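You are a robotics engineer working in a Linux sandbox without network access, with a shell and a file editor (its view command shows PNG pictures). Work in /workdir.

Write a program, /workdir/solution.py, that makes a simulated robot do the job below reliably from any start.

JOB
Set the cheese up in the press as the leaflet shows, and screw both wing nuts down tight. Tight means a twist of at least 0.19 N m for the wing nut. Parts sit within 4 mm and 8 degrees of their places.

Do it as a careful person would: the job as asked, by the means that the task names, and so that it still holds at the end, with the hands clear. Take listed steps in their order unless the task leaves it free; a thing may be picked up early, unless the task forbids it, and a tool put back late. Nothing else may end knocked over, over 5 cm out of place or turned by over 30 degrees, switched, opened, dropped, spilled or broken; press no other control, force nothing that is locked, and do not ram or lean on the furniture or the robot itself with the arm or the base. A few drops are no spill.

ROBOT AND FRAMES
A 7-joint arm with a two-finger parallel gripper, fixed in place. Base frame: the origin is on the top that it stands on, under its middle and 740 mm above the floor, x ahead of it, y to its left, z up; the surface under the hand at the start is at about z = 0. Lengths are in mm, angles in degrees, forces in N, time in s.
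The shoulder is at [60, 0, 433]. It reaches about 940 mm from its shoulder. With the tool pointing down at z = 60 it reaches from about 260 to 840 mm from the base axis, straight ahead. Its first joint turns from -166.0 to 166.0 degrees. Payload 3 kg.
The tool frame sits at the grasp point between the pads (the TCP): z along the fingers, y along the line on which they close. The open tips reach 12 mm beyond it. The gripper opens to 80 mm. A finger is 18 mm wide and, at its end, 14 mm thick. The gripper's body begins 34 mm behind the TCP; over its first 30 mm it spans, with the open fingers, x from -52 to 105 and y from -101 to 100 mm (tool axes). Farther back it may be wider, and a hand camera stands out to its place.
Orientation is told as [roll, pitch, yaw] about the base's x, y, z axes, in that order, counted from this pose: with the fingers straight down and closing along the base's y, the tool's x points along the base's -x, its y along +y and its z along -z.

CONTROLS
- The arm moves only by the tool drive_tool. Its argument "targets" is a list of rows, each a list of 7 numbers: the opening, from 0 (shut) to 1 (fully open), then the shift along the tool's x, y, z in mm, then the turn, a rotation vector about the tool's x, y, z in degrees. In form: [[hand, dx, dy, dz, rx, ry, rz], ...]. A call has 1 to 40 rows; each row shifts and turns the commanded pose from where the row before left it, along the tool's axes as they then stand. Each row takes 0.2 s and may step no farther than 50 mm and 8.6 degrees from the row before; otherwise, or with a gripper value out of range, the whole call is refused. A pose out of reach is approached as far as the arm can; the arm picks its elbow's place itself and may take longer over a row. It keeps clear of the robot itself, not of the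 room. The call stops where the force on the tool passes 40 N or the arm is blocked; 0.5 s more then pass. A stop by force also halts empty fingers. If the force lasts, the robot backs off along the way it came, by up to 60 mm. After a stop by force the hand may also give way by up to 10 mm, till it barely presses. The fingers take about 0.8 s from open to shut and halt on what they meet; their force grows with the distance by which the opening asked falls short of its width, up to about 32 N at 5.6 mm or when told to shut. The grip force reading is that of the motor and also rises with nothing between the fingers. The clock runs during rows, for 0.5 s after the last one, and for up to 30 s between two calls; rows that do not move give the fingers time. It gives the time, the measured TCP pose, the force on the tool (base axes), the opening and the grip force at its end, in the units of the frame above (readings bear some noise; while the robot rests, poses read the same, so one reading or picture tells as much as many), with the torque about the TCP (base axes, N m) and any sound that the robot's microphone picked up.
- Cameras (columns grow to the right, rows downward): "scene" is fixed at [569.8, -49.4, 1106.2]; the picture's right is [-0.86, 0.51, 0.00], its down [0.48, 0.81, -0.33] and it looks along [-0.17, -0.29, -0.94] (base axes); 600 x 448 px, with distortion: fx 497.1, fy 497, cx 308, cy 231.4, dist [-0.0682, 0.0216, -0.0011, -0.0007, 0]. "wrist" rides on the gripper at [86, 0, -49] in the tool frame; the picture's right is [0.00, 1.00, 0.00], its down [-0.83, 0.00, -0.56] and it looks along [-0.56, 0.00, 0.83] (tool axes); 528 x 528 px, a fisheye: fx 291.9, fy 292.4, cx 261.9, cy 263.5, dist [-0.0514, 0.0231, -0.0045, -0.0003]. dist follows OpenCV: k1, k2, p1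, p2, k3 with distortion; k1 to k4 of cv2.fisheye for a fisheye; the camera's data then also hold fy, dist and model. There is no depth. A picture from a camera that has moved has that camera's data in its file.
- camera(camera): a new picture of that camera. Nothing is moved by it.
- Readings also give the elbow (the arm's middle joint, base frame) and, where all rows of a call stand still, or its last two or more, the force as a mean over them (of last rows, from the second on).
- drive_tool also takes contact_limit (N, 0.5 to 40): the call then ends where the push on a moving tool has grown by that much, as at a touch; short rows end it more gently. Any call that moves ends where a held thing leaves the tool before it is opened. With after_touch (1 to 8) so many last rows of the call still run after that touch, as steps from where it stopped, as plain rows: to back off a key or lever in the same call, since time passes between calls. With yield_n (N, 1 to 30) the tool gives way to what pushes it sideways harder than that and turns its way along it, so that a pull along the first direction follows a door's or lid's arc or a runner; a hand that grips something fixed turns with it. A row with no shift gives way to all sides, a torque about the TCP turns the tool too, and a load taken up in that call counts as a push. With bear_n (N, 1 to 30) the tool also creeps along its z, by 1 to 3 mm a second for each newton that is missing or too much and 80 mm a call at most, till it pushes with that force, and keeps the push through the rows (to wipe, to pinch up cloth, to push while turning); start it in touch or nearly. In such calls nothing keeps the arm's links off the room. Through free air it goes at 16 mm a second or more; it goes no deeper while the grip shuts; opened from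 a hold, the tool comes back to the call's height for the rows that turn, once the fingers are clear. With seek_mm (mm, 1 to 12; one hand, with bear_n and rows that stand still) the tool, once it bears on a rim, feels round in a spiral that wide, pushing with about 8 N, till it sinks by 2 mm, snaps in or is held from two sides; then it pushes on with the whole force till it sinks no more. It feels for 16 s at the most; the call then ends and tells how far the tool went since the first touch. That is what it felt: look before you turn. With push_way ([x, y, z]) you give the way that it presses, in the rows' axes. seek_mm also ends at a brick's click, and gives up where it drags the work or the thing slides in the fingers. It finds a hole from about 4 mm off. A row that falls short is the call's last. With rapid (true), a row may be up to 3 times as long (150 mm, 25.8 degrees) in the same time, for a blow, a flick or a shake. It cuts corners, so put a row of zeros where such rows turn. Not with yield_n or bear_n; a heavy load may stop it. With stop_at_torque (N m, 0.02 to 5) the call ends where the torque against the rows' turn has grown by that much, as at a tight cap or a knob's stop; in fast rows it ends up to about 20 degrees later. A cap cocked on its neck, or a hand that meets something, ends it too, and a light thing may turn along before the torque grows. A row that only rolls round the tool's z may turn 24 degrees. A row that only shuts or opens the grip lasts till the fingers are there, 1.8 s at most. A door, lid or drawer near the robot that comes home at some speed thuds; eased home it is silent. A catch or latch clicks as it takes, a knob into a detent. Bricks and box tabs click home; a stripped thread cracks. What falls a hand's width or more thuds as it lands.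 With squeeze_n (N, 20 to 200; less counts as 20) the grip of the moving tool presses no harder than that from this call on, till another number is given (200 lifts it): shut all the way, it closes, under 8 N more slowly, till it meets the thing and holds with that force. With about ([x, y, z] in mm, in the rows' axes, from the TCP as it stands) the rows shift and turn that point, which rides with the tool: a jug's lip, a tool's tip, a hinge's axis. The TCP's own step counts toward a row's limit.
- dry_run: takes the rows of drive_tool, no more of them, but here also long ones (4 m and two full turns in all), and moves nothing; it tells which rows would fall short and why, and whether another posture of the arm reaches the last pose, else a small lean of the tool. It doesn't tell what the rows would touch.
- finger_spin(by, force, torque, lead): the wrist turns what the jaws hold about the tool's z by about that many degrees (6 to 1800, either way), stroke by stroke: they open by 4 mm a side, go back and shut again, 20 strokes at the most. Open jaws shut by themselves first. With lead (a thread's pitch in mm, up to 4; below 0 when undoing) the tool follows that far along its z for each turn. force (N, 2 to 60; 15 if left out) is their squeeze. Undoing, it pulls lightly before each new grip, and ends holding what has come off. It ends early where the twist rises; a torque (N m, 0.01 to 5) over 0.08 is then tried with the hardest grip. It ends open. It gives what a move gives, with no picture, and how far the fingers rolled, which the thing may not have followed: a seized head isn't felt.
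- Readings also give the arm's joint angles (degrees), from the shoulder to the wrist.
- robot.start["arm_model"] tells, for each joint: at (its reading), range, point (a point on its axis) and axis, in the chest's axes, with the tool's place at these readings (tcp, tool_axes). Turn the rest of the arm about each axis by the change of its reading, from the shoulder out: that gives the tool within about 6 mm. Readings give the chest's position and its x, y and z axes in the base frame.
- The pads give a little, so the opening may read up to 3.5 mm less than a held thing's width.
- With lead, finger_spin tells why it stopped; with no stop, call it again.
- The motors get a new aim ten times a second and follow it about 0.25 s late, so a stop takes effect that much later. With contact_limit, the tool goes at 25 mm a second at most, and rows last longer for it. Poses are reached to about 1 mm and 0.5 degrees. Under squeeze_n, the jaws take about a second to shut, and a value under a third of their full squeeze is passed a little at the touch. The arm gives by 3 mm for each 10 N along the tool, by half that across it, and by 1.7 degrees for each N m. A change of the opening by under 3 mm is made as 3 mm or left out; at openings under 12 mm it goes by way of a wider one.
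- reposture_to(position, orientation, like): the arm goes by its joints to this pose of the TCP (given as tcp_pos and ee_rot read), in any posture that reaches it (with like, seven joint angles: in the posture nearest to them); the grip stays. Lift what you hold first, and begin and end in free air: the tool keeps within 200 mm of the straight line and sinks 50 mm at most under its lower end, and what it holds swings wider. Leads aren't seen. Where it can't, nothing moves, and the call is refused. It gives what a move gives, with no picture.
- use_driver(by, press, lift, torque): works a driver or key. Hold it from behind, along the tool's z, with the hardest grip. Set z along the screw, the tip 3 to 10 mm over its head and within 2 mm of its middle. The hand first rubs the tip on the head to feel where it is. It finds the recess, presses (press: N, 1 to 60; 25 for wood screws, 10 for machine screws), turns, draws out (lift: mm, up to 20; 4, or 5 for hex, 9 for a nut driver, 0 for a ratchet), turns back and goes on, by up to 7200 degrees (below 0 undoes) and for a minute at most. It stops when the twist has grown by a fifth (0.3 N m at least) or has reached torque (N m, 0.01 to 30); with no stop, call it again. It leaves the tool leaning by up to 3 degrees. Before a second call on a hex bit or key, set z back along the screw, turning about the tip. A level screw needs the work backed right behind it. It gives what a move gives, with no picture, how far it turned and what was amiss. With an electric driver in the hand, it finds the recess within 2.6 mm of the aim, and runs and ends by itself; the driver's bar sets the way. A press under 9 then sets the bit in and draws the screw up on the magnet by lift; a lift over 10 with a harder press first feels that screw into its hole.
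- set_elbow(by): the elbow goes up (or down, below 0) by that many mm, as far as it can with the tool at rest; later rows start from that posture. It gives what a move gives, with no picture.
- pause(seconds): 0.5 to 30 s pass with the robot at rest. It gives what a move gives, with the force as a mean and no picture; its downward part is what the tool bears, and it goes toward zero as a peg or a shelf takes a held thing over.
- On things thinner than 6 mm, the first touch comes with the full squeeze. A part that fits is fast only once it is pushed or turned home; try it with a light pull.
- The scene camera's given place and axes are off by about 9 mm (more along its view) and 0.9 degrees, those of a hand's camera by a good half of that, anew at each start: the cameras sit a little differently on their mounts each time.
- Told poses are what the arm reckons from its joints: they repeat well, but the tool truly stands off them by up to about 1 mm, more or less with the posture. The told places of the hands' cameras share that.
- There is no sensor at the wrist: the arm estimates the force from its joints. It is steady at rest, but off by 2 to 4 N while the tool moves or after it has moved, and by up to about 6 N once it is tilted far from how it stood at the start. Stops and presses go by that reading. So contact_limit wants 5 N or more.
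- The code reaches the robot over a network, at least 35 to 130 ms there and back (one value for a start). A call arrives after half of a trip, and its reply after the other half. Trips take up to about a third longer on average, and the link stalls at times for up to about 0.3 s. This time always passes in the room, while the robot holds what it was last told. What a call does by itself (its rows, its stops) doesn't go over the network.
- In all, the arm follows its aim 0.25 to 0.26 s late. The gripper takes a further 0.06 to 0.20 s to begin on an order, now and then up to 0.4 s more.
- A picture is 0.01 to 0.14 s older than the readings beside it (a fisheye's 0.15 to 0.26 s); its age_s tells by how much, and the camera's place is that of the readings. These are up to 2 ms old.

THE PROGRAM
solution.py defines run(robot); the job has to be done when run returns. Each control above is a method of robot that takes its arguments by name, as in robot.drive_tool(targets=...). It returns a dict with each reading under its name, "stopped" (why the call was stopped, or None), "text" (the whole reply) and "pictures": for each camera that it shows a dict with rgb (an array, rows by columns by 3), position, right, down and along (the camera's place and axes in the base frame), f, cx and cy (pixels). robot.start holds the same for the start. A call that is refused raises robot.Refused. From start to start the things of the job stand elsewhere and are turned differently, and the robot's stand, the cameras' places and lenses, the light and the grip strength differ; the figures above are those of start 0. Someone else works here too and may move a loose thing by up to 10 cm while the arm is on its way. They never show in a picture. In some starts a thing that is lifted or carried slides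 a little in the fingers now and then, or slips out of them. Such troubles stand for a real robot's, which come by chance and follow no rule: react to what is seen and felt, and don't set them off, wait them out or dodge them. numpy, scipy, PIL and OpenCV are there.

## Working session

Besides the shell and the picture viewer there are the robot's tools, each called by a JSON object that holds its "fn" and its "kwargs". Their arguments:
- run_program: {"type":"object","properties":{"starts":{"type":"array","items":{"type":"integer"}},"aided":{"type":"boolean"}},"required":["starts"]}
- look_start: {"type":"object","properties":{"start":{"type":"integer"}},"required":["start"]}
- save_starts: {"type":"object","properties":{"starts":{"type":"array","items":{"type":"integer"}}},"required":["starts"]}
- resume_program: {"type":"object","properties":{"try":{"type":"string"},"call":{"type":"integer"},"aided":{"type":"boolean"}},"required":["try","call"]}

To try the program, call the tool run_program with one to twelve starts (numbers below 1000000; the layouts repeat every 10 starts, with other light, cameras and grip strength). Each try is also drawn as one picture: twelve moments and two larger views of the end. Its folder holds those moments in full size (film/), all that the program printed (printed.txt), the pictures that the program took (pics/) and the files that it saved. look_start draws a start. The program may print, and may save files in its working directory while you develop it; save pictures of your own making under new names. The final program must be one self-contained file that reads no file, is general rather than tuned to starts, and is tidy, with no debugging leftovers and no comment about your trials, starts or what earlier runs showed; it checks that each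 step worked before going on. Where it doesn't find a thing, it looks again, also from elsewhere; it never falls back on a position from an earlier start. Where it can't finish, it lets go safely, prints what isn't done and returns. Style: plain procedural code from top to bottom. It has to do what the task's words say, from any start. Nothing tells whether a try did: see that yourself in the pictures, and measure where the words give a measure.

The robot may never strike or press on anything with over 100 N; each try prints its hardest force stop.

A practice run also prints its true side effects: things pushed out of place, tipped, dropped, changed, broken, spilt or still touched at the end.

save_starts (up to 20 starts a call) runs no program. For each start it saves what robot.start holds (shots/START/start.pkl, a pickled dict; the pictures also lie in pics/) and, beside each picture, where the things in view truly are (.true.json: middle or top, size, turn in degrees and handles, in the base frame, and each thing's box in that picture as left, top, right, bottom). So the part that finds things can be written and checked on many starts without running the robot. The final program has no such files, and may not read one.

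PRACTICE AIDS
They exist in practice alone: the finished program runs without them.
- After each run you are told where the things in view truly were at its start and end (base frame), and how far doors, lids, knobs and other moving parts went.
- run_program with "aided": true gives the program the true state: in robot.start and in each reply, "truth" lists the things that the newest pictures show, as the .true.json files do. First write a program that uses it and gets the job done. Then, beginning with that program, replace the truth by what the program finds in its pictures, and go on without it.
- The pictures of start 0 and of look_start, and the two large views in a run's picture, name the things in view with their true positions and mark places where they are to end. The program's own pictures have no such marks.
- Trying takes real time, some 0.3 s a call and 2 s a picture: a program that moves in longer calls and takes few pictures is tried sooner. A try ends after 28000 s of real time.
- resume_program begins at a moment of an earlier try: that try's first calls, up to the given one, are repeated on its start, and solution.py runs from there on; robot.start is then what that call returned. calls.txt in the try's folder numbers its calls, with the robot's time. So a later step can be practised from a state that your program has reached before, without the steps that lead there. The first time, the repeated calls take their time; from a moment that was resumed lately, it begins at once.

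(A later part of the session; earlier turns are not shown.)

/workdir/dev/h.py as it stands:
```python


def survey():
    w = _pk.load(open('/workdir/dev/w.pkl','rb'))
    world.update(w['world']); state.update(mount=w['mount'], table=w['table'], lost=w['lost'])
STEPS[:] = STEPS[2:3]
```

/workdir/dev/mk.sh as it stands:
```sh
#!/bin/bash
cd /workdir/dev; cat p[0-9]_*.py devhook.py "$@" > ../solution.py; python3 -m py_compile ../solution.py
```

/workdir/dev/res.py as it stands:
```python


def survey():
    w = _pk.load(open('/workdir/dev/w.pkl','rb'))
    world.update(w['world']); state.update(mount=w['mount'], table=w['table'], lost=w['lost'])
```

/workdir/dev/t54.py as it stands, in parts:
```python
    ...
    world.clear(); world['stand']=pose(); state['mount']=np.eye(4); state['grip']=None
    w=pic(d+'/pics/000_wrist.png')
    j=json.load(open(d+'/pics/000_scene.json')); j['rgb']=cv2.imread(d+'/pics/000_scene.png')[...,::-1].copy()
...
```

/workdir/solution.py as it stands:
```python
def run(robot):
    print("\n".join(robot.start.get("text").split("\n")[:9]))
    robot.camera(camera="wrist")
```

{"fn": "resume_program", "kwargs": {"try": "056_start162", "call": 315}}

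```text
start 162: the program ran to its end; ended at 557 s after 1 calls; force stops 0; side effects: none; picture: runs/057_start162/film.png
truly, at the start (base frame, mm): press base middle [547.0, -70.0, 110.0], turned 170.0 degrees; whey pan middle [787.0, -68.0, 10.0], turned 180.0 degrees; cheese mould middle [709.0, 156.0, 43.0], turned 174.0 degrees; wooden follower middle [905.0, 133.0, 30.0], turned -159.0 degrees; press bar middle [224.0, -162.0, 12.0], turned 169.0 degrees; press spring middle [330.0, 64.0, 28.0], turned -163.0 degrees; press spring middle [253.0, 41.0, 28.0], turned -163.0 degrees; wing nut middle [316.0, 128.0, 24.0], turned -163.0 degrees; wing nut middle [229.0, 102.0, 24.0], turned -163.0 degrees; small farm cheese middle [150.0, -360.0, 22.0], turned 180.0 degrees
truly, at the end (base frame, mm): press base middle [547.0, -70.0, 110.0], turned 170.0 degrees; whey pan middle [547.0, -71.0, 42.0], turned -176.0 degrees; cheese mould middle [546.0, -71.0, 78.0], turned 180.0 degrees; wooden follower middle [547.0, -71.0, 118.0], turned 131.0 degrees; press bar middle [547.0, -70.0, 160.0], turned -9.0 degrees; press spring middle [770.0, 148.0, 11.0], turned -87.0 degrees; leaflet middle [930.0, -281.0, 133.0], turned 171.0 degrees
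t: 556.8
tcp_pos: [801.0, 149.6, 35.6]
ee_rot: [0.6, 55.9, 179.3]
contact_force: [-2.7, 0.9, -2.8]
mean force: [-2.66, 0.91, -2.98]
torque: [0.02, -0.43, -0.14]
finger_gap: 39.0
grip_force: 0.0
joint angles: [37.1, 84.6, -30.9, 82.1, 14.7, -29.5, -148.2]
```

```bash
cd /workdir; grep -n camera runs/056_start162/calls.txt | sed -n '26,52p' | cut -d: -f2 | awk '{printf "%s(%s) ", $1, $2}'; echo; ls runs/056_start162/pics/*_wrist.png | sed 's/.*\///; s/_wrist.png//' | sed -n '27,53p' | tr '\n' ' '; echo; awk '$1>=215 && $1<=306 && $4!="reposture_to"' runs/056_start162/calls.txt | awk '{printf "%s:%s:%s ", $1,$2,substr($4,1,2)}'
```

```text
182(268.1) 193(286.2) 199(293.1) 205(300.0) 216(316.9) 219(320.8) 223(327.5) 226(331.5) 230(339.1) 233(343.1) 236(347.0) 242(366.0) 256(391.6) 259(395.5) 262(399.4) 267(413.1) 280(463.6) 283(467.4) 287(474.3) 290(478.2) 294(485.8) 297(489.7) 300(493.6) 305(507.1) 323(566.1) 327(571.3) 330(575.2) 
227 233 240 252 255 259 263 267 270 273 280 295 298 302 307 321 324 328 332 336 339 342 348 367 372 375 378 
215:316.9:pa 216:316.9:ca 218:320.7:pa 219:320.8:ca 222:327.5:pa 223:327.5:ca 225:331.4:pa 226:331.5:ca 229:339.1:pa 230:339.1:ca 232:343.0:pa 233:343.1:ca 235:347.0:pa 236:347.0:ca 241:365.9:pa 242:366.0:ca 243:367.5:dr 244:368.5:dr 245:371.2:dr 246:372.7:dr 247:376.8:dr 248:377.9:dr 249:382.6:dr 250:383.8:dr 251:384.8:dr 252:386.7:dr 255:391.5:pa 256:391.6:ca 258:395.5:pa 259:395.5:ca 261:399.4:pa 262:399.4:ca 266:413.0:pa 267:413.1:ca 268:414.4:dr 269:415.4:dr 270:417.9:dr 271:419.1:dr 272:450.8:dr 273:452.0:pa 274:453.0:dr 275:455.9:dr 279:463.5:pa 280:463.6:ca 282:467.3:pa 283:467.4:ca 286:474.2:pa 287:474.3:ca 289:478.1:pa 290:478.2:ca 293:485.7:pa 294:485.8:ca 296:489.6:pa 297:489.7:ca 299:493.6:pa 300:493.6:ca 304:507.0:pa 305:507.1:ca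 306:508.7:dr 
```

{"fn": "resume_program", "kwargs": {"try": "056_start162", "call": 312}}

```text
start 162: the program ran to its end; ended at 552 s after 1 calls; force stops 0; side effects: cp spring0 is still touched; picture: runs/058_start162/film.png
truly, at the start (base frame, mm): press base middle [547.0, -70.0, 110.0], turned 170.0 degrees; whey pan middle [787.0, -68.0, 10.0], turned 180.0 degrees; cheese mould middle [709.0, 156.0, 43.0], turned 174.0 degrees; wooden follower middle [905.0, 133.0, 30.0], turned -159.0 degrees; press bar middle [224.0, -162.0, 12.0], turned 169.0 degrees; press spring middle [330.0, 64.0, 28.0], turned -163.0 degrees; press spring middle [253.0, 41.0, 28.0], turned -163.0 degrees; wing nut middle [316.0, 128.0, 24.0], turned -163.0 degrees; wing nut middle [229.0, 102.0, 24.0], turned -163.0 degrees; small farm cheese middle [150.0, -360.0, 22.0], turned 180.0 degrees
truly, at the end (base frame, mm): press base middle [547.0, -70.0, 110.0], turned 170.0 degrees; whey pan middle [547.0, -71.0, 42.0], turned -176.0 degrees; cheese mould middle [546.0, -71.0, 78.0], turned 180.0 degrees; wooden follower middle [547.0, -71.0, 118.0], turned 131.0 degrees; press bar middle [547.0, -70.0, 160.0], turned -9.0 degrees; press spring middle [804.0, 148.0, 60.0], turned -92.0 degrees; leaflet middle [930.0, -281.0, 133.0], turned 171.0 degrees
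t: 552.1
tcp_pos: [800.0, 148.7, 59.9]
ee_rot: [0.5, 55.9, 179.2]
contact_force: [-1.9, -0.3, -3.1]
torque: [0.01, -0.29, 0.04]
finger_gap: 23.0
grip_force: 33.2
joint angles: [37.2, 80.0, -30.1, 86.6, 13.1, -30.2, -149.1]
elbow: [343.1, 163.0, 418.0]
```

{"fn": "resume_program", "kwargs": {"try": "056_start162", "call": 271, "aided": true}}

```text
start 162: the program ran to its end; ended at 419 s after 1 calls; force stops 0; side effects: cp spring0 is still touched; picture: runs/059_start162/film.png
truly, at the start (base frame, mm): press base middle [547.0, -70.0, 110.0], turned 170.0 degrees; whey pan middle [787.0, -68.0, 10.0], turned 180.0 degrees; cheese mould middle [709.0, 156.0, 43.0], turned 174.0 degrees; wooden follower middle [905.0, 133.0, 30.0], turned -159.0 degrees; press bar middle [224.0, -162.0, 12.0], turned 169.0 degrees; press spring middle [330.0, 64.0, 28.0], turned -163.0 degrees; press spring middle [253.0, 41.0, 28.0], turned -163.0 degrees; wing nut middle [316.0, 128.0, 24.0], turned -163.0 degrees; wing nut middle [229.0, 102.0, 24.0], turned -163.0 degrees; small farm cheese middle [150.0, -360.0, 22.0], turned 180.0 degrees
truly, at the end (base frame, mm): press base middle [547.0, -70.0, 110.0], turned 170.0 degrees; whey pan middle [547.0, -71.0, 42.0], turned -176.0 degrees; cheese mould middle [546.0, -71.0, 78.0], turned 180.0 degrees; press bar middle [547.0, -70.0, 160.0], turned -9.0 degrees; press spring middle [671.0, 58.0, 12.0], turned -91.0 degrees; press spring middle [253.0, 41.0, 28.0], turned -163.0 degrees; wing nut middle [316.0, 128.0, 24.0], turned -163.0 degrees; wing nut middle [229.0, 102.0, 24.0], turned -163.0 degrees; peg board middle [283.0, 82.0, 10.0], turned -163.0 degrees; leaflet middle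 [930.0, -281.0, 133.0], turned 171.0 degrees
t: 419.1
tcp_pos: [672.2, 57.6, 17.1]
ee_rot: [0.0, -27.0, 178.6]
contact_force: [-1.0, -1.2, 1.2]
mean force: [-1.01, -1.12, 1.14]
torque: [0.0, -0.39, 0.06]
finger_gap: 23.0
grip_force: 34.1
joint angles: [3.7, 66.1, 1.2, 74.5, 1.6, 66.3, -175.2]
```

{"fn": "resume_program", "kwargs": {"try": "056_start162", "call": 313, "aided": true}}

```text
start 162: the program ran to its end; ended at 555 s after 1 calls; force stops 0; side effects: cp spring0 is still touched; picture: runs/060_start162/film.png
truly, at the start (base frame, mm): press base middle [547.0, -70.0, 110.0], turned 170.0 degrees; whey pan middle [787.0, -68.0, 10.0], turned 180.0 degrees; cheese mould middle [709.0, 156.0, 43.0], turned 174.0 degrees; wooden follower middle [905.0, 133.0, 30.0], turned -159.0 degrees; press bar middle [224.0, -162.0, 12.0], turned 169.0 degrees; press spring middle [330.0, 64.0, 28.0], turned -163.0 degrees; press spring middle [253.0, 41.0, 28.0], turned -163.0 degrees; wing nut middle [316.0, 128.0, 24.0], turned -163.0 degrees; wing nut middle [229.0, 102.0, 24.0], turned -163.0 degrees; small farm cheese middle [150.0, -360.0, 22.0], turned 180.0 degrees
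truly, at the end (base frame, mm): press base middle [547.0, -70.0, 110.0], turned 170.0 degrees; whey pan middle [547.0, -71.0, 42.0], turned -176.0 degrees; cheese mould middle [546.0, -71.0, 78.0], turned 180.0 degrees; wooden follower middle [547.0, -71.0, 118.0], turned 131.0 degrees; press bar middle [547.0, -70.0, 160.0], turned -9.0 degrees; press spring middle [804.0, 149.0, 35.0], turned -92.0 degrees; leaflet middle [930.0, -281.0, 133.0], turned 171.0 degrees
t: 554.7
tcp_pos: [800.1, 149.0, 35.3]
ee_rot: [0.6, 55.8, 179.3]
contact_force: [-1.5, 1.5, -3.6]
torque: [-0.06, -0.38, -0.19]
finger_gap: 23.0
grip_force: 33.2
joint angles: [37.1, 84.5, -30.8, 82.3, 14.6, -29.6, -148.3]
elbow: [342.1, 160.0, 393.0]
```

```bash
cd /workdir; cp dev/solution_rake1.py solution.py; md5sum solution.py
```

```text
4d340b46269a5ebb2efb88a17db015f5  solution.py
```

{"fn": "run_program", "kwargs": {"starts": [164,165,166,167,168,169,170,171,172,173,174,175]}}

```text
start 164: the program ran to its end; ended at 806 s after 493 calls; force stops 0; side effects: none; picture: runs/061_start164/film.png
truly, at the start (base frame, mm): press base middle [347.0, -440.0, 110.0], turned 126.0 degrees; whey pan middle [524.0, -646.0, 10.0], turned 122.0 degrees; cheese mould middle [594.0, -377.0, 43.0], turned 127.0 degrees; wooden follower middle [700.0, -557.0, 30.0], turned 119.0 degrees; press bar middle [90.0, -274.0, 12.0], turned 145.0 degrees; press spring middle [285.0, -176.0, 28.0], turned 153.0 degrees; press spring middle [214.0, -139.0, 28.0], turned 153.0 degrees; wing nut middle [319.0, -120.0, 24.0], turned 153.0 degrees; wing nut middle [239.0, -79.0, 24.0], turned 153.0 degrees; peg board middle [263.0, -131.0, 10.0], turned 153.0 degrees
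truly, at the end (base frame, mm): press base middle [346.0, -440.0, 110.0], turned 126.0 degrees; whey pan middle [345.0, -440.0, 42.0], turned 68.0 degrees; cheese mould middle [346.0, -441.0, 78.0], turned 164.0 degrees; wooden follower middle [346.0, -440.0, 118.0], turned 51.0 degrees; press bar middle [346.0, -440.0, 160.0], turned -54.0 degrees; press spring middle [405.0, -519.0, 190.0], turned 129.0 degrees; press spring middle [287.0, -359.0, 190.0], turned 159.0 degrees; wing nut middle [405.0, -520.0, 223.0], turned -71.0 degrees; wing nut middle [288.0, -359.0, 223.0], turned -72.0 degrees; leaflet middle [379.0, -849.0, 133.0], turned 128.0 degrees
The cheese is set up in the press and both wing nuts are tight.

start 165: the program ran to its end; ended at 904 s after 538 calls; force stops 0; side effects: none; picture: runs/061_start165/film.png
truly, at the start (base frame, mm): press base middle [563.0, -152.0, 110.0], turned -178.0 degrees; whey pan middle [784.0, -169.0, 10.0], turned 177.0 degrees; cheese mould middle [670.0, 44.0, 43.0], turned -177.0 degrees; wooden follower middle [876.0, 12.0, 30.0], turned 170.0 degrees; press bar middle [219.0, -184.0, 12.0], turned -175.0 degrees; press spring middle [359.0, -9.0, 28.0], turned -165.0 degrees; press spring middle [282.0, -30.0, 28.0], turned -165.0 degrees; wing nut middle [347.0, 55.0, 24.0], turned -165.0 degrees; wing nut middle [260.0, 32.0, 24.0], turned -165.0 degrees; leaflet middle [805.0, -447.0, 133.0], turned -179.0 degrees; small farm cheese middle [150.0, -460.0, 22.0], turned 180.0 degrees; peg board middle [313.0, 10.0, 10.0], turned -165.0 degrees
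truly, at the end (base frame, mm): press base middle [564.0, -153.0, 110.0], turned -178.0 degrees; whey pan middle [563.0, -152.0, 42.0], turned -168.0 degrees; cheese mould middle [563.0, -152.0, 78.0], turned -175.0 degrees; wooden follower middle [564.0, -152.0, 118.0], turned 173.0 degrees; press bar middle [565.0, -153.0, 160.0], turned 2.0 degrees; press spring middle [463.0, -157.0, 190.0], turned 139.0 degrees; press spring middle [663.0, -149.0, 190.0], turned -157.0 degrees; wing nut middle [464.0, -157.0, 223.0], turned -38.0 degrees; wing nut middle [664.0, -148.0, 223.0], turned -29.0 degrees; leaflet middle [805.0, -447.0, 133.0], turned -179.0 degrees
Mishap: the spring slipped out of the fingers.
The cheese is set up in the press and both wing nuts are tight.

start 166: the program ran to its end; ended at 948 s after 567 calls; force stops 0; side effects: none; picture: runs/061_start166/film.png
truly, at the start (base frame, mm): press base middle [547.0, -128.0, 110.0], turned -174.0 degrees; whey pan middle [817.0, -141.0, 10.0], turned -145.0 degrees; cheese mould middle [665.0, 85.0, 43.0], turned -151.0 degrees; wooden follower middle [850.0, 38.0, 30.0], turned 161.0 degrees; press bar middle [216.0, -175.0, 12.0], turned 162.0 degrees; press spring middle [366.0, 69.0, 28.0], turned -176.0 degrees; press spring middle [287.0, 63.0, 28.0], turned -176.0 degrees; wing nut middle [367.0, 134.0, 24.0], turned -176.0 degrees; wing nut middle [277.0, 127.0, 24.0], turned -176.0 degrees; peg board middle [324.0, 96.0, 10.0], turned -176.0 degrees
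truly, at the end (base frame, mm): press base middle [547.0, -128.0, 110.0], turned -174.0 degrees; whey pan middle [547.0, -128.0, 42.0], turned 11.0 degrees; cheese mould middle [546.0, -129.0, 78.0], turned -145.0 degrees; wooden follower middle [547.0, -127.0, 118.0], turned 77.0 degrees; press bar middle [547.0, -128.0, 160.0], turned 6.0 degrees; press spring middle [646.0, -118.0, 190.0], turned -155.0 degrees; wing nut middle [646.0, -118.0, 223.0], turned -26.0 degrees; leaflet middle [719.0, -402.0, 133.0], turned 180.0 degrees
Mishap: the fingers did not close well on the pan.
The cheese is set up in the press and both wing nuts are tight.

start 167: the program ran to its end; ended at 723 s after 451 calls; force stops 0; side effects: none; picture: runs/061_start167/film.png
truly, at the start (base frame, mm): press base middle [541.0, -78.0, 110.0], turned -178.0 degrees; whey pan middle [813.0, -90.0, 10.0], turned 159.0 degrees; cheese mould middle [683.0, 132.0, 43.0], turned -170.0 degrees; wooden follower middle [899.0, 144.0, 30.0], turned 180.0 degrees; press bar middle [249.0, -173.0, 12.0], turned -177.0 degrees; press spring middle [387.0, 94.0, 28.0], turned -180.0 degrees; press spring middle [307.0, 94.0, 28.0], turned -180.0 degrees; wing nut middle [392.0, 159.0, 24.0], turned -180.0 degrees; wing nut middle [302.0, 159.0, 24.0], turned -180.0 degrees; peg board middle [347.0, 124.0, 10.0], turned -180.0 degrees
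truly, at the end (base frame, mm): press base middle [540.0, -78.0, 110.0], turned -178.0 degrees; whey pan middle [542.0, -79.0, 42.0], turned 158.0 degrees; cheese mould middle [540.0, -80.0, 78.0], turned -169.0 degrees; wooden follower middle [541.0, -79.0, 118.0], turned -163.0 degrees; press bar middle [541.0, -78.0, 160.0], turned 2.0 degrees; press spring middle [441.0, -81.0, 190.0], turned -180.0 degrees; press spring middle [640.0, -74.0, 190.0], turned 108.0 degrees; wing nut middle [640.0, -75.0, 223.0], turned -22.0 degrees; leaflet middle [815.0, -314.0, 133.0], turned -179.0 degrees
The cheese is set up in the press and both wing nuts are tight.

start 168: the program ran to its end; ended at 1012 s after 601 calls; force stops 0; side effects: none; picture: runs/061_start168/film.png
truly, at the start (base frame, mm): press base middle [568.0, 49.0, 110.0], turned 178.0 degrees; whey pan middle [805.0, 27.0, 10.0], turned -172.0 degrees; cheese mould middle [695.0, 235.0, 43.0], turned 159.0 degrees; wooden follower middle [888.0, 230.0, 30.0], turned -168.0 degrees; press bar middle [246.0, -97.0, 12.0], turned 170.0 degrees; press spring middle [328.0, 147.0, 28.0], turned -157.0 degrees; press spring middle [255.0, 116.0, 28.0], turned -157.0 degrees; wing nut middle [307.0, 209.0, 24.0], turned -157.0 degrees; wing nut middle [224.0, 173.0, 24.0], turned -157.0 degrees; peg board middle [280.0, 159.0, 10.0], turned -157.0 degrees
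truly, at the end (base frame, mm): press base middle [568.0, 50.0, 110.0], turned 178.0 degrees; whey pan middle [569.0, 50.0, 42.0], turned -157.0 degrees; cheese mould middle [568.0, 50.0, 78.0], turned 172.0 degrees; wooden follower middle [568.0, 50.0, 118.0], turned -126.0 degrees; press bar middle [569.0, 49.0, 160.0], turned -2.0 degrees; press spring middle [470.0, 54.0, 190.0], turned -142.0 degrees; press spring middle [668.0, 46.0, 190.0], turned 155.0 degrees; wing nut middle [668.0, 45.0, 223.0], turned -10.0 degrees; wing nut middle [468.0, 54.0, 223.0], turned -7.0 degrees; leaflet middle [879.0, -196.0, 133.0], turned -173.0 degrees
Mishap: the hand did not get to its place (stopped in row 4: the held thing left the tool; the commanded pose is now the measured one).
Mishap: the spring slipped out of the fingers.
The cheese is set up in the press and both wing nuts are tight.

start 169: the program ran to its end; ended at 875 s after 520 calls; force stops 0; side effects: none; picture: runs/061_start169/film.png
truly, at the start (base frame, mm): press base middle [541.0, -59.0, 110.0], turned -178.0 degrees; whey pan middle [761.0, -46.0, 10.0], turned 177.0 degrees; cheese mould middle [714.0, 143.0, 43.0], turned 172.0 degrees; wooden follower middle [908.0, -30.0, 30.0], turned 170.0 degrees; press bar middle [228.0, -166.0, 12.0], turned 170.0 degrees; press spring middle [341.0, 23.0, 28.0], turned -170.0 degrees; press spring middle [262.0, 9.0, 28.0], turned -170.0 degrees; wing nut middle [335.0, 88.0, 24.0], turned -170.0 degrees; wing nut middle [246.0, 72.0, 24.0], turned -170.0 degrees; peg board middle [296.0, 46.0, 10.0], turned -170.0 degrees
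truly, at the end (base frame, mm): press base middle [541.0, -60.0, 110.0], turned -178.0 degrees; whey pan middle [542.0, -60.0, 42.0], turned -61.0 degrees; cheese mould middle [542.0, -60.0, 78.0], turned -172.0 degrees; wooden follower middle [543.0, -59.0, 118.0], turned -173.0 degrees; press bar middle [541.0, -60.0, 160.0], turned 2.0 degrees; press spring middle [442.0, -63.0, 190.0], turned -152.0 degrees; press spring middle [641.0, -55.0, 190.0], turned -155.0 degrees; wing nut middle [441.0, -64.0, 223.0], turned -24.0 degrees; wing nut middle [641.0, -56.0, 223.0], turned -20.0 degrees; leaflet middle [745.0, -271.0, 133.0], turned -177.0 degrees
The cheese is set up in the press and both wing nuts are tight.

start 170: the program ran to its end; ended at 1195 s after 646 calls; force stops 0; side effects: none; picture: runs/061_start170/film.png
truly, at the start (base frame, mm): press base middle [350.0, -434.0, 110.0], turned 138.0 degrees; whey pan middle [513.0, -597.0, 10.0], turned 135.0 degrees; cheese mould middle [595.0, -418.0, 43.0], turned 157.0 degrees; wooden follower middle [725.0, -504.0, 30.0], turned 139.0 degrees; press bar middle [54.0, -272.0, 12.0], turned 149.0 degrees; press spring middle [266.0, -186.0, 28.0], turned 127.0 degrees; press spring middle [217.0, -123.0, 28.0], turned 127.0 degrees; wing nut middle [320.0, -151.0, 24.0], turned 127.0 degrees; wing nut middle [266.0, -79.0, 24.0], turned 127.0 degrees; peg board middle [265.0, -136.0, 10.0], turned 127.0 degrees
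truly, at the end (base frame, mm): press base middle [349.0, -434.0, 110.0], turned 138.0 degrees; whey pan middle [350.0, -435.0, 42.0], turned 148.0 degrees; cheese mould middle [349.0, -435.0, 78.0], turned 159.0 degrees; wooden follower middle [349.0, -436.0, 118.0], turned 127.0 degrees; press bar middle [351.0, -435.0, 160.0], turned 138.0 degrees; press spring middle [275.0, -367.0, 190.0], turned 86.0 degrees; press spring middle [423.0, -502.0, 190.0], turned 148.0 degrees; wing nut middle [424.0, -501.0, 223.0], turned -69.0 degrees; leaflet middle [327.0, -760.0, 133.0], turned 129.0 degrees
Mishap: the arm was stopped on its way (the held thing left the tool; the commanded pose is now the measured one).
Mishap: the spring slipped out of the fingers.
Mishap: the spring slipped out of the fingers.
The cheese is set up in the press and both wing nuts are tight.

start 171: the program ran to its end; ended at 880 s after 523 calls; force stops 0; side effects: none; picture: runs/061_start171/film.png
truly, at the start (base frame, mm): press base middle [353.0, -415.0, 110.0], turned 137.0 degrees; whey pan middle [513.0, -597.0, 10.0], turned 135.0 degrees; cheese mould middle [574.0, -359.0, 43.0], turned 140.0 degrees; wooden follower middle [700.0, -544.0, 30.0], turned 156.0 degrees; press bar middle [95.0, -241.0, 12.0], turned 144.0 degrees; press spring middle [304.0, -162.0, 28.0], turned 149.0 degrees; press spring middle [235.0, -121.0, 28.0], turned 149.0 degrees; wing nut middle [342.0, -109.0, 24.0], turned 149.0 degrees; wing nut middle [264.0, -63.0, 24.0], turned 149.0 degrees; peg board middle [285.0, -116.0, 10.0], turned 149.0 degrees
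truly, at the end (base frame, mm): press base middle [353.0, -415.0, 110.0], turned 137.0 degrees; whey pan middle [353.0, -415.0, 42.0], turned 136.0 degrees; cheese mould middle [353.0, -413.0, 78.0], turned 141.0 degrees; wooden follower middle [353.0, -414.0, 118.0], turned 159.0 degrees; press bar middle [352.0, -414.0, 160.0], turned 137.0 degrees; press spring middle [280.0, -347.0, 190.0], turned 92.0 degrees; press spring middle [427.0, -484.0, 190.0], turned 150.0 degrees; wing nut middle [280.0, -346.0, 223.0], turned -73.0 degrees; wing nut middle [426.0, -483.0, 223.0], turned 112.0 degrees; leaflet middle [338.0, -716.0, 133.0], turned 129.0 degrees
The cheese is set up in the press and both wing nuts are tight.

start 172: the program ran to its end; ended at 937 s after 572 calls; force stops 0; side effects: none; picture: runs/061_start172/film.png
truly, at the start (base frame, mm): press base middle [547.0, -70.0, 110.0], turned 170.0 degrees; whey pan middle [787.0, -68.0, 10.0], turned 180.0 degrees; cheese mould middle [709.0, 156.0, 43.0], turned 174.0 degrees; wooden follower middle [905.0, 133.0, 30.0], turned -159.0 degrees; press bar middle [224.0, -162.0, 12.0], turned 169.0 degrees; press spring middle [330.0, 64.0, 28.0], turned -163.0 degrees; press spring middle [253.0, 41.0, 28.0], turned -163.0 degrees; wing nut middle [316.0, 128.0, 24.0], turned -163.0 degrees; wing nut middle [229.0, 102.0, 24.0], turned -163.0 degrees; peg board middle [283.0, 82.0, 10.0], turned -163.0 degrees
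truly, at the end (base frame, mm): press base middle [547.0, -70.0, 110.0], turned 170.0 degrees; whey pan middle [545.0, -70.0, 42.0], turned 110.0 degrees; cheese mould middle [545.0, -70.0, 78.0], turned -151.0 degrees; wooden follower middle [546.0, -69.0, 118.0], turned 161.0 degrees; press bar middle [548.0, -69.0, 160.0], turned -10.0 degrees; press spring middle [448.0, -53.0, 190.0], turned -173.0 degrees; press spring middle [645.0, -86.0, 190.0], turned 160.0 degrees; wing nut middle [645.0, -87.0, 223.0], turned -23.0 degrees; wing nut middle [448.0, -53.0, 223.0], turned -22.0 degrees; leaflet middle [930.0, -281.0, 133.0], turned 171.0 degrees
Mishap: the fingers did not close well on the pan.
The cheese is set up in the press and both wing nuts are tight.

start 173: the program ran to its end; ended at 806 s after 495 calls; force stops 0; side effects: none; picture: runs/061_start173/film.png
truly, at the start (base frame, mm): press base middle [431.0, -332.0, 110.0], turned 131.0 degrees; whey pan middle [568.0, -568.0, 10.0], turned 154.0 degrees; cheese mould middle [666.0, -304.0, 43.0], turned 132.0 degrees; wooden follower middle [739.0, -449.0, 30.0], turned 139.0 degrees; press bar middle [172.0, -186.0, 12.0], turned 108.0 degrees; press spring middle [340.0, -95.0, 28.0], turned 146.0 degrees; press spring middle [274.0, -50.0, 28.0], turned 146.0 degrees; wing nut middle [380.0, -44.0, 24.0], turned 146.0 degrees; wing nut middle [306.0, 7.0, 24.0], turned 146.0 degrees; leaflet middle [394.0, -727.0, 133.0], turned 134.0 degrees
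truly, at the end (base frame, mm): press base middle [430.0, -332.0, 110.0], turned 131.0 degrees; whey pan middle [430.0, -333.0, 42.0], turned 150.0 degrees; cheese mould middle [430.0, -332.0, 78.0], turned 145.0 degrees; wooden follower middle [431.0, -333.0, 118.0], turned 121.0 degrees; press bar middle [430.0, -333.0, 160.0], turned -49.0 degrees; press spring middle [365.0, -257.0, 190.0], turned 82.0 degrees; press spring middle [496.0, -408.0, 190.0], turned 156.0 degrees; wing nut middle [365.0, -256.0, 223.0], turned -54.0 degrees; wing nut middle [496.0, -408.0, 223.0], turned -74.0 degrees; leaflet middle [394.0, -727.0, 133.0], turned 134.0 degrees
The cheese is set up in the press and both wing nuts are tight.

start 174: the program ran to its end; ended at 798 s after 487 calls; force stops 0; side effects: none; picture: runs/061_start174/film.png
truly, at the start (base frame, mm): press base middle [347.0, -440.0, 110.0], turned 126.0 degrees; whey pan middle [524.0, -646.0, 10.0], turned 122.0 degrees; cheese mould middle [594.0, -377.0, 43.0], turned 127.0 degrees; wooden follower middle [700.0, -557.0, 30.0], turned 119.0 degrees; press bar middle [90.0, -274.0, 12.0], turned 145.0 degrees; press spring middle [285.0, -176.0, 28.0], turned 153.0 degrees; press spring middle [214.0, -139.0, 28.0], turned 153.0 degrees; wing nut middle [319.0, -120.0, 24.0], turned 153.0 degrees; wing nut middle [239.0, -79.0, 24.0], turned 153.0 degrees; peg board middle [263.0, -131.0, 10.0], turned 153.0 degrees
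truly, at the end (base frame, mm): press base middle [347.0, -440.0, 110.0], turned 126.0 degrees; whey pan middle [347.0, -441.0, 42.0], turned 67.0 degrees; cheese mould middle [347.0, -442.0, 78.0], turned 162.0 degrees; wooden follower middle [347.0, -443.0, 118.0], turned 50.0 degrees; press bar middle [348.0, -440.0, 160.0], turned -54.0 degrees; press spring middle [288.0, -361.0, 190.0], turned 159.0 degrees; press spring middle [407.0, -521.0, 190.0], turned 174.0 degrees; wing nut middle [406.0, -521.0, 223.0], turned 108.0 degrees; wing nut middle [288.0, -359.0, 223.0], turned -74.0 degrees; leaflet middle [379.0, -849.0, 133.0], turned 128.0 degrees
The cheese is set up in the press and both wing nuts are tight.

start 175: the program ran to its end; ended at 873 s after 515 calls; force stops 0; side effects: none; picture: runs/061_start175/film.png
truly, at the start (base frame, mm): press base middle [563.0, -152.0, 110.0], turned -178.0 degrees; whey pan middle [784.0, -169.0, 10.0], turned 177.0 degrees; cheese mould middle [670.0, 44.0, 43.0], turned -177.0 degrees; wooden follower middle [876.0, 12.0, 30.0], turned 170.0 degrees; press bar middle [219.0, -184.0, 12.0], turned -175.0 degrees; press spring middle [359.0, -9.0, 28.0], turned -165.0 degrees; press spring middle [282.0, -30.0, 28.0], turned -165.0 degrees; wing nut middle [347.0, 55.0, 24.0], turned -165.0 degrees; wing nut middle [260.0, 32.0, 24.0], turned -165.0 degrees; small farm cheese middle [150.0, -460.0, 22.0], turned 180.0 degrees; small farm cheese middle [20.0, -430.0, 22.0], turned 180.0 degrees
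truly, at the end (base frame, mm): press base middle [563.0, -152.0, 110.0], turned -178.0 degrees; whey pan middle [563.0, -153.0, 42.0], turned -167.0 degrees; cheese mould middle [561.0, -152.0, 78.0], turned -175.0 degrees; wooden follower middle [563.0, -153.0, 118.0], turned 173.0 degrees; press bar middle [563.0, -153.0, 160.0], turned 2.0 degrees; press spring middle [463.0, -156.0, 190.0], turned -162.0 degrees; press spring middle [662.0, -148.0, 190.0], turned -164.0 degrees; wing nut middle [663.0, -148.0, 223.0], turned -30.0 degrees; leaflet middle [805.0, -447.0, 133.0], turned -179.0 degrees
The cheese is set up in the press and both wing nuts are tight.
```

```bash
cd /workdir; python3 -c "
import cv2,numpy as np,glob
ims=[]
for d in ('056_start156','056_start159','061_start166','061_start167','061_start170','061_start175'):
    P=sorted(glob.glob(f'runs/{d}/pics/*_wrist.png'),key=lambda p:int(p.split('/')[-1].split('_')[0]))
    im=cv2.imread(P[-3])[110:330,150:370].copy(); cv2.putText(im,d[-3:],(3,16),0,0.6,(0,255,255),2); ims.append(im)
cv2.imwrite('v/a.png',np.hstack(ims))"; md5sum solution.py; cat dev/p[0-9]_*.py | md5sum; grep -n "open(\|pickle\|truth\|aided" solution.py; python3 -m pyflakes solution.py 2>&1 | head
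```

```text
4d340b46269a5ebb2efb88a17db015f5  solution.py
4d340b46269a5ebb2efb88a17db015f5  -
python3.13: No module named pyflakes
```

View /workdir/v/a.png

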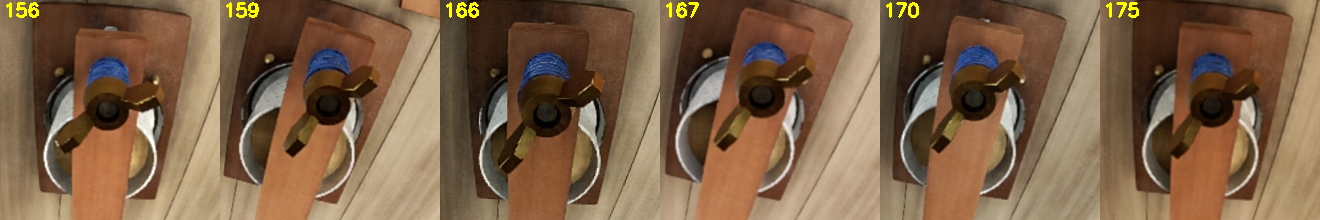

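```bash
cd /workdir/dev; cp w131.pkl w.pkl; (cat res.py; echo "STEPS[:] = STEPS[2:]") > h.py; ./mk.sh h.py
```

```text
(no output)
```

{"fn": "resume_program", "kwargs": {"try": "045_start131", "call": 101}}

```text
start 131: the program ran to its end; ended at 1014 s after 482 calls; force stops 0; side effects: none; picture: runs/062_start131/film.png
truly, at the start (base frame, mm): press base middle [353.0, -415.0, 110.0], turned 137.0 degrees; whey pan middle [513.0, -597.0, 10.0], turned 135.0 degrees; cheese mould middle [574.0, -359.0, 43.0], turned 140.0 degrees; wooden follower middle [700.0, -544.0, 30.0], turned 156.0 degrees; press bar middle [95.0, -241.0, 12.0], turned 144.0 degrees; press spring middle [304.0, -162.0, 28.0], turned 149.0 degrees; press spring middle [235.0, -121.0, 28.0], turned 149.0 degrees; wing nut middle [342.0, -109.0, 24.0], turned 149.0 degrees; wing nut middle [264.0, -63.0, 24.0], turned 149.0 degrees; peg board middle [285.0, -116.0, 10.0], turned 149.0 degrees
truly, at the end (base frame, mm): press base middle [352.0, -414.0, 110.0], turned 137.0 degrees; whey pan middle [352.0, -416.0, 42.0], turned 137.0 degrees; cheese mould middle [351.0, -415.0, 78.0], turned 141.0 degrees; wooden follower middle [352.0, -415.0, 118.0], turned 126.0 degrees; press bar middle [353.0, -416.0, 160.0], turned -43.0 degrees; press spring middle [280.0, -346.0, 190.0], turned 165.0 degrees; press spring middle [426.0, -482.0, 190.0], turned 104.0 degrees; wing nut middle [425.0, -483.0, 223.0], turned -67.0 degrees; wing nut middle [279.0, -346.0, 223.0], turned -73.0 degrees; leaflet middle [338.0, -716.0, 133.0], turned 129.0 degrees
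Mishap: the follower cannot be reached.
The cheese is set up in the press and both wing nuts are tight.
```

```bash
cd /workdir; cp dev/solution_rake1.py solution.py; md5sum solution.py; python3 -m py_compile solution.py && echo ok; d=$(ls -d runs/062_*); grep -n "rake_in\|find follower\|find_fallen follower" $d/log.txt | cut -c1-120; grep "drive roll" $d/log.txt | grep "0.42" | sed 's/.*T=/T=/' | cut -c1-40
```

```text
4d340b46269a5ebb2efb88a17db015f5  solution.py
ok
10: 174.9   find_fallen follower 180 p=[ 785.9 -554.1    0.6] rpy=[0.1 0.1 0. ] 0.86 0.86 0.86 0.86 0.86 0.86 0.32 0.28 
32: 224.2   find_fallen follower 180 p=[ 785.5 -554.     1. ] rpy=[-0.   0.2 -0. ] 0.87 0.87 0.87 0.87 0.87 0.87 0.32 0.
34: 224.2 > rake_in follower {'nut 1': 240.0, 'nut 2': 240.0}
62: 306.2 look 13 rake_in p=[ 683.5 -476.5  176. ] rpy=[  0.3  14.  142.6] gap 42.0
76: 347.5   find follower 140 p=[ 668.2 -465.3    0. ] rpy=[0. 0. 0.] 0.9 0.08 
T=[0.14, 0.05, 0.04] gap=20.8 q=[-31, 1,
T=[0.13, -0.07, 0.06] gap=20.8 q=[-31, 1
T=[0.34, -0.14, 0.05] gap=20.8 q=[-63, 2
T=[0.13, 0.01, -0.01] gap=20.4 q=[-63, 2
```

```bash
cd /workdir; grep "drive roll" runs/062_start131/log.txt | grep -i "stopped\|torque a" | grep -v "bear_n" | sed 's/p=\[[^]]*\]//; s/q=\[[^]]*\]//; s/F=\[[^]]*\]//' | cut -c1-260; md5sum solution.py
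```

```text
 839.1    drive roll 73 {'stop_at_torque': 0.5}:  rot=[0.2, 0.1, 67.5]  T=[0.03, 0.0, 0.25] gap=20.8  stopped in row 5: the torque grew by the amount asked; the commanded pose is now the measu
 841.6    drive roll 15 {'stop_at_torque': 0.42}:  rot=[0.2, 0.1, 68.7]  T=[0.14, 0.05, 0.04] gap=20.8  stopped in row 4: the torque grew by the amount asked; the commanded pose is now the measu
 845.3    drive roll 15 {'stop_at_torque': 0.42}:  rot=[0.1, 0.1, 68.1]  T=[0.13, -0.07, 0.06] gap=20.8  stopped in row 6: the torque grew by the amount asked; the commanded pose is now the measu
 999.2    drive roll 72 {'stop_at_torque': 0.5}:  rot=[-0.1, 0.0, 72.7]  T=[0.14, -0.23, 0.23] gap=20.8  stopped in row 6: the torque grew by the amount asked; the commanded pose is now the measu
1001.9    drive roll 15 {'stop_at_torque': 0.42}:  rot=[0.0, 0.0, 73.5]  T=[0.34, -0.14, 0.05] gap=20.8  stopped in row 4: the torque grew by the amount asked; the commanded pose is now the measu
1004.6    drive roll 15 {'stop_at_torque': 0.42}:  rot=[0.0, 0.0, 74.2]  T=[0.13, 0.01, -0.01] gap=20.4  stopped in row 4: the torque grew by the amount asked; the commanded pose is now the measu
4d340b46269a5ebb2efb88a17db015f5  solution.py
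```

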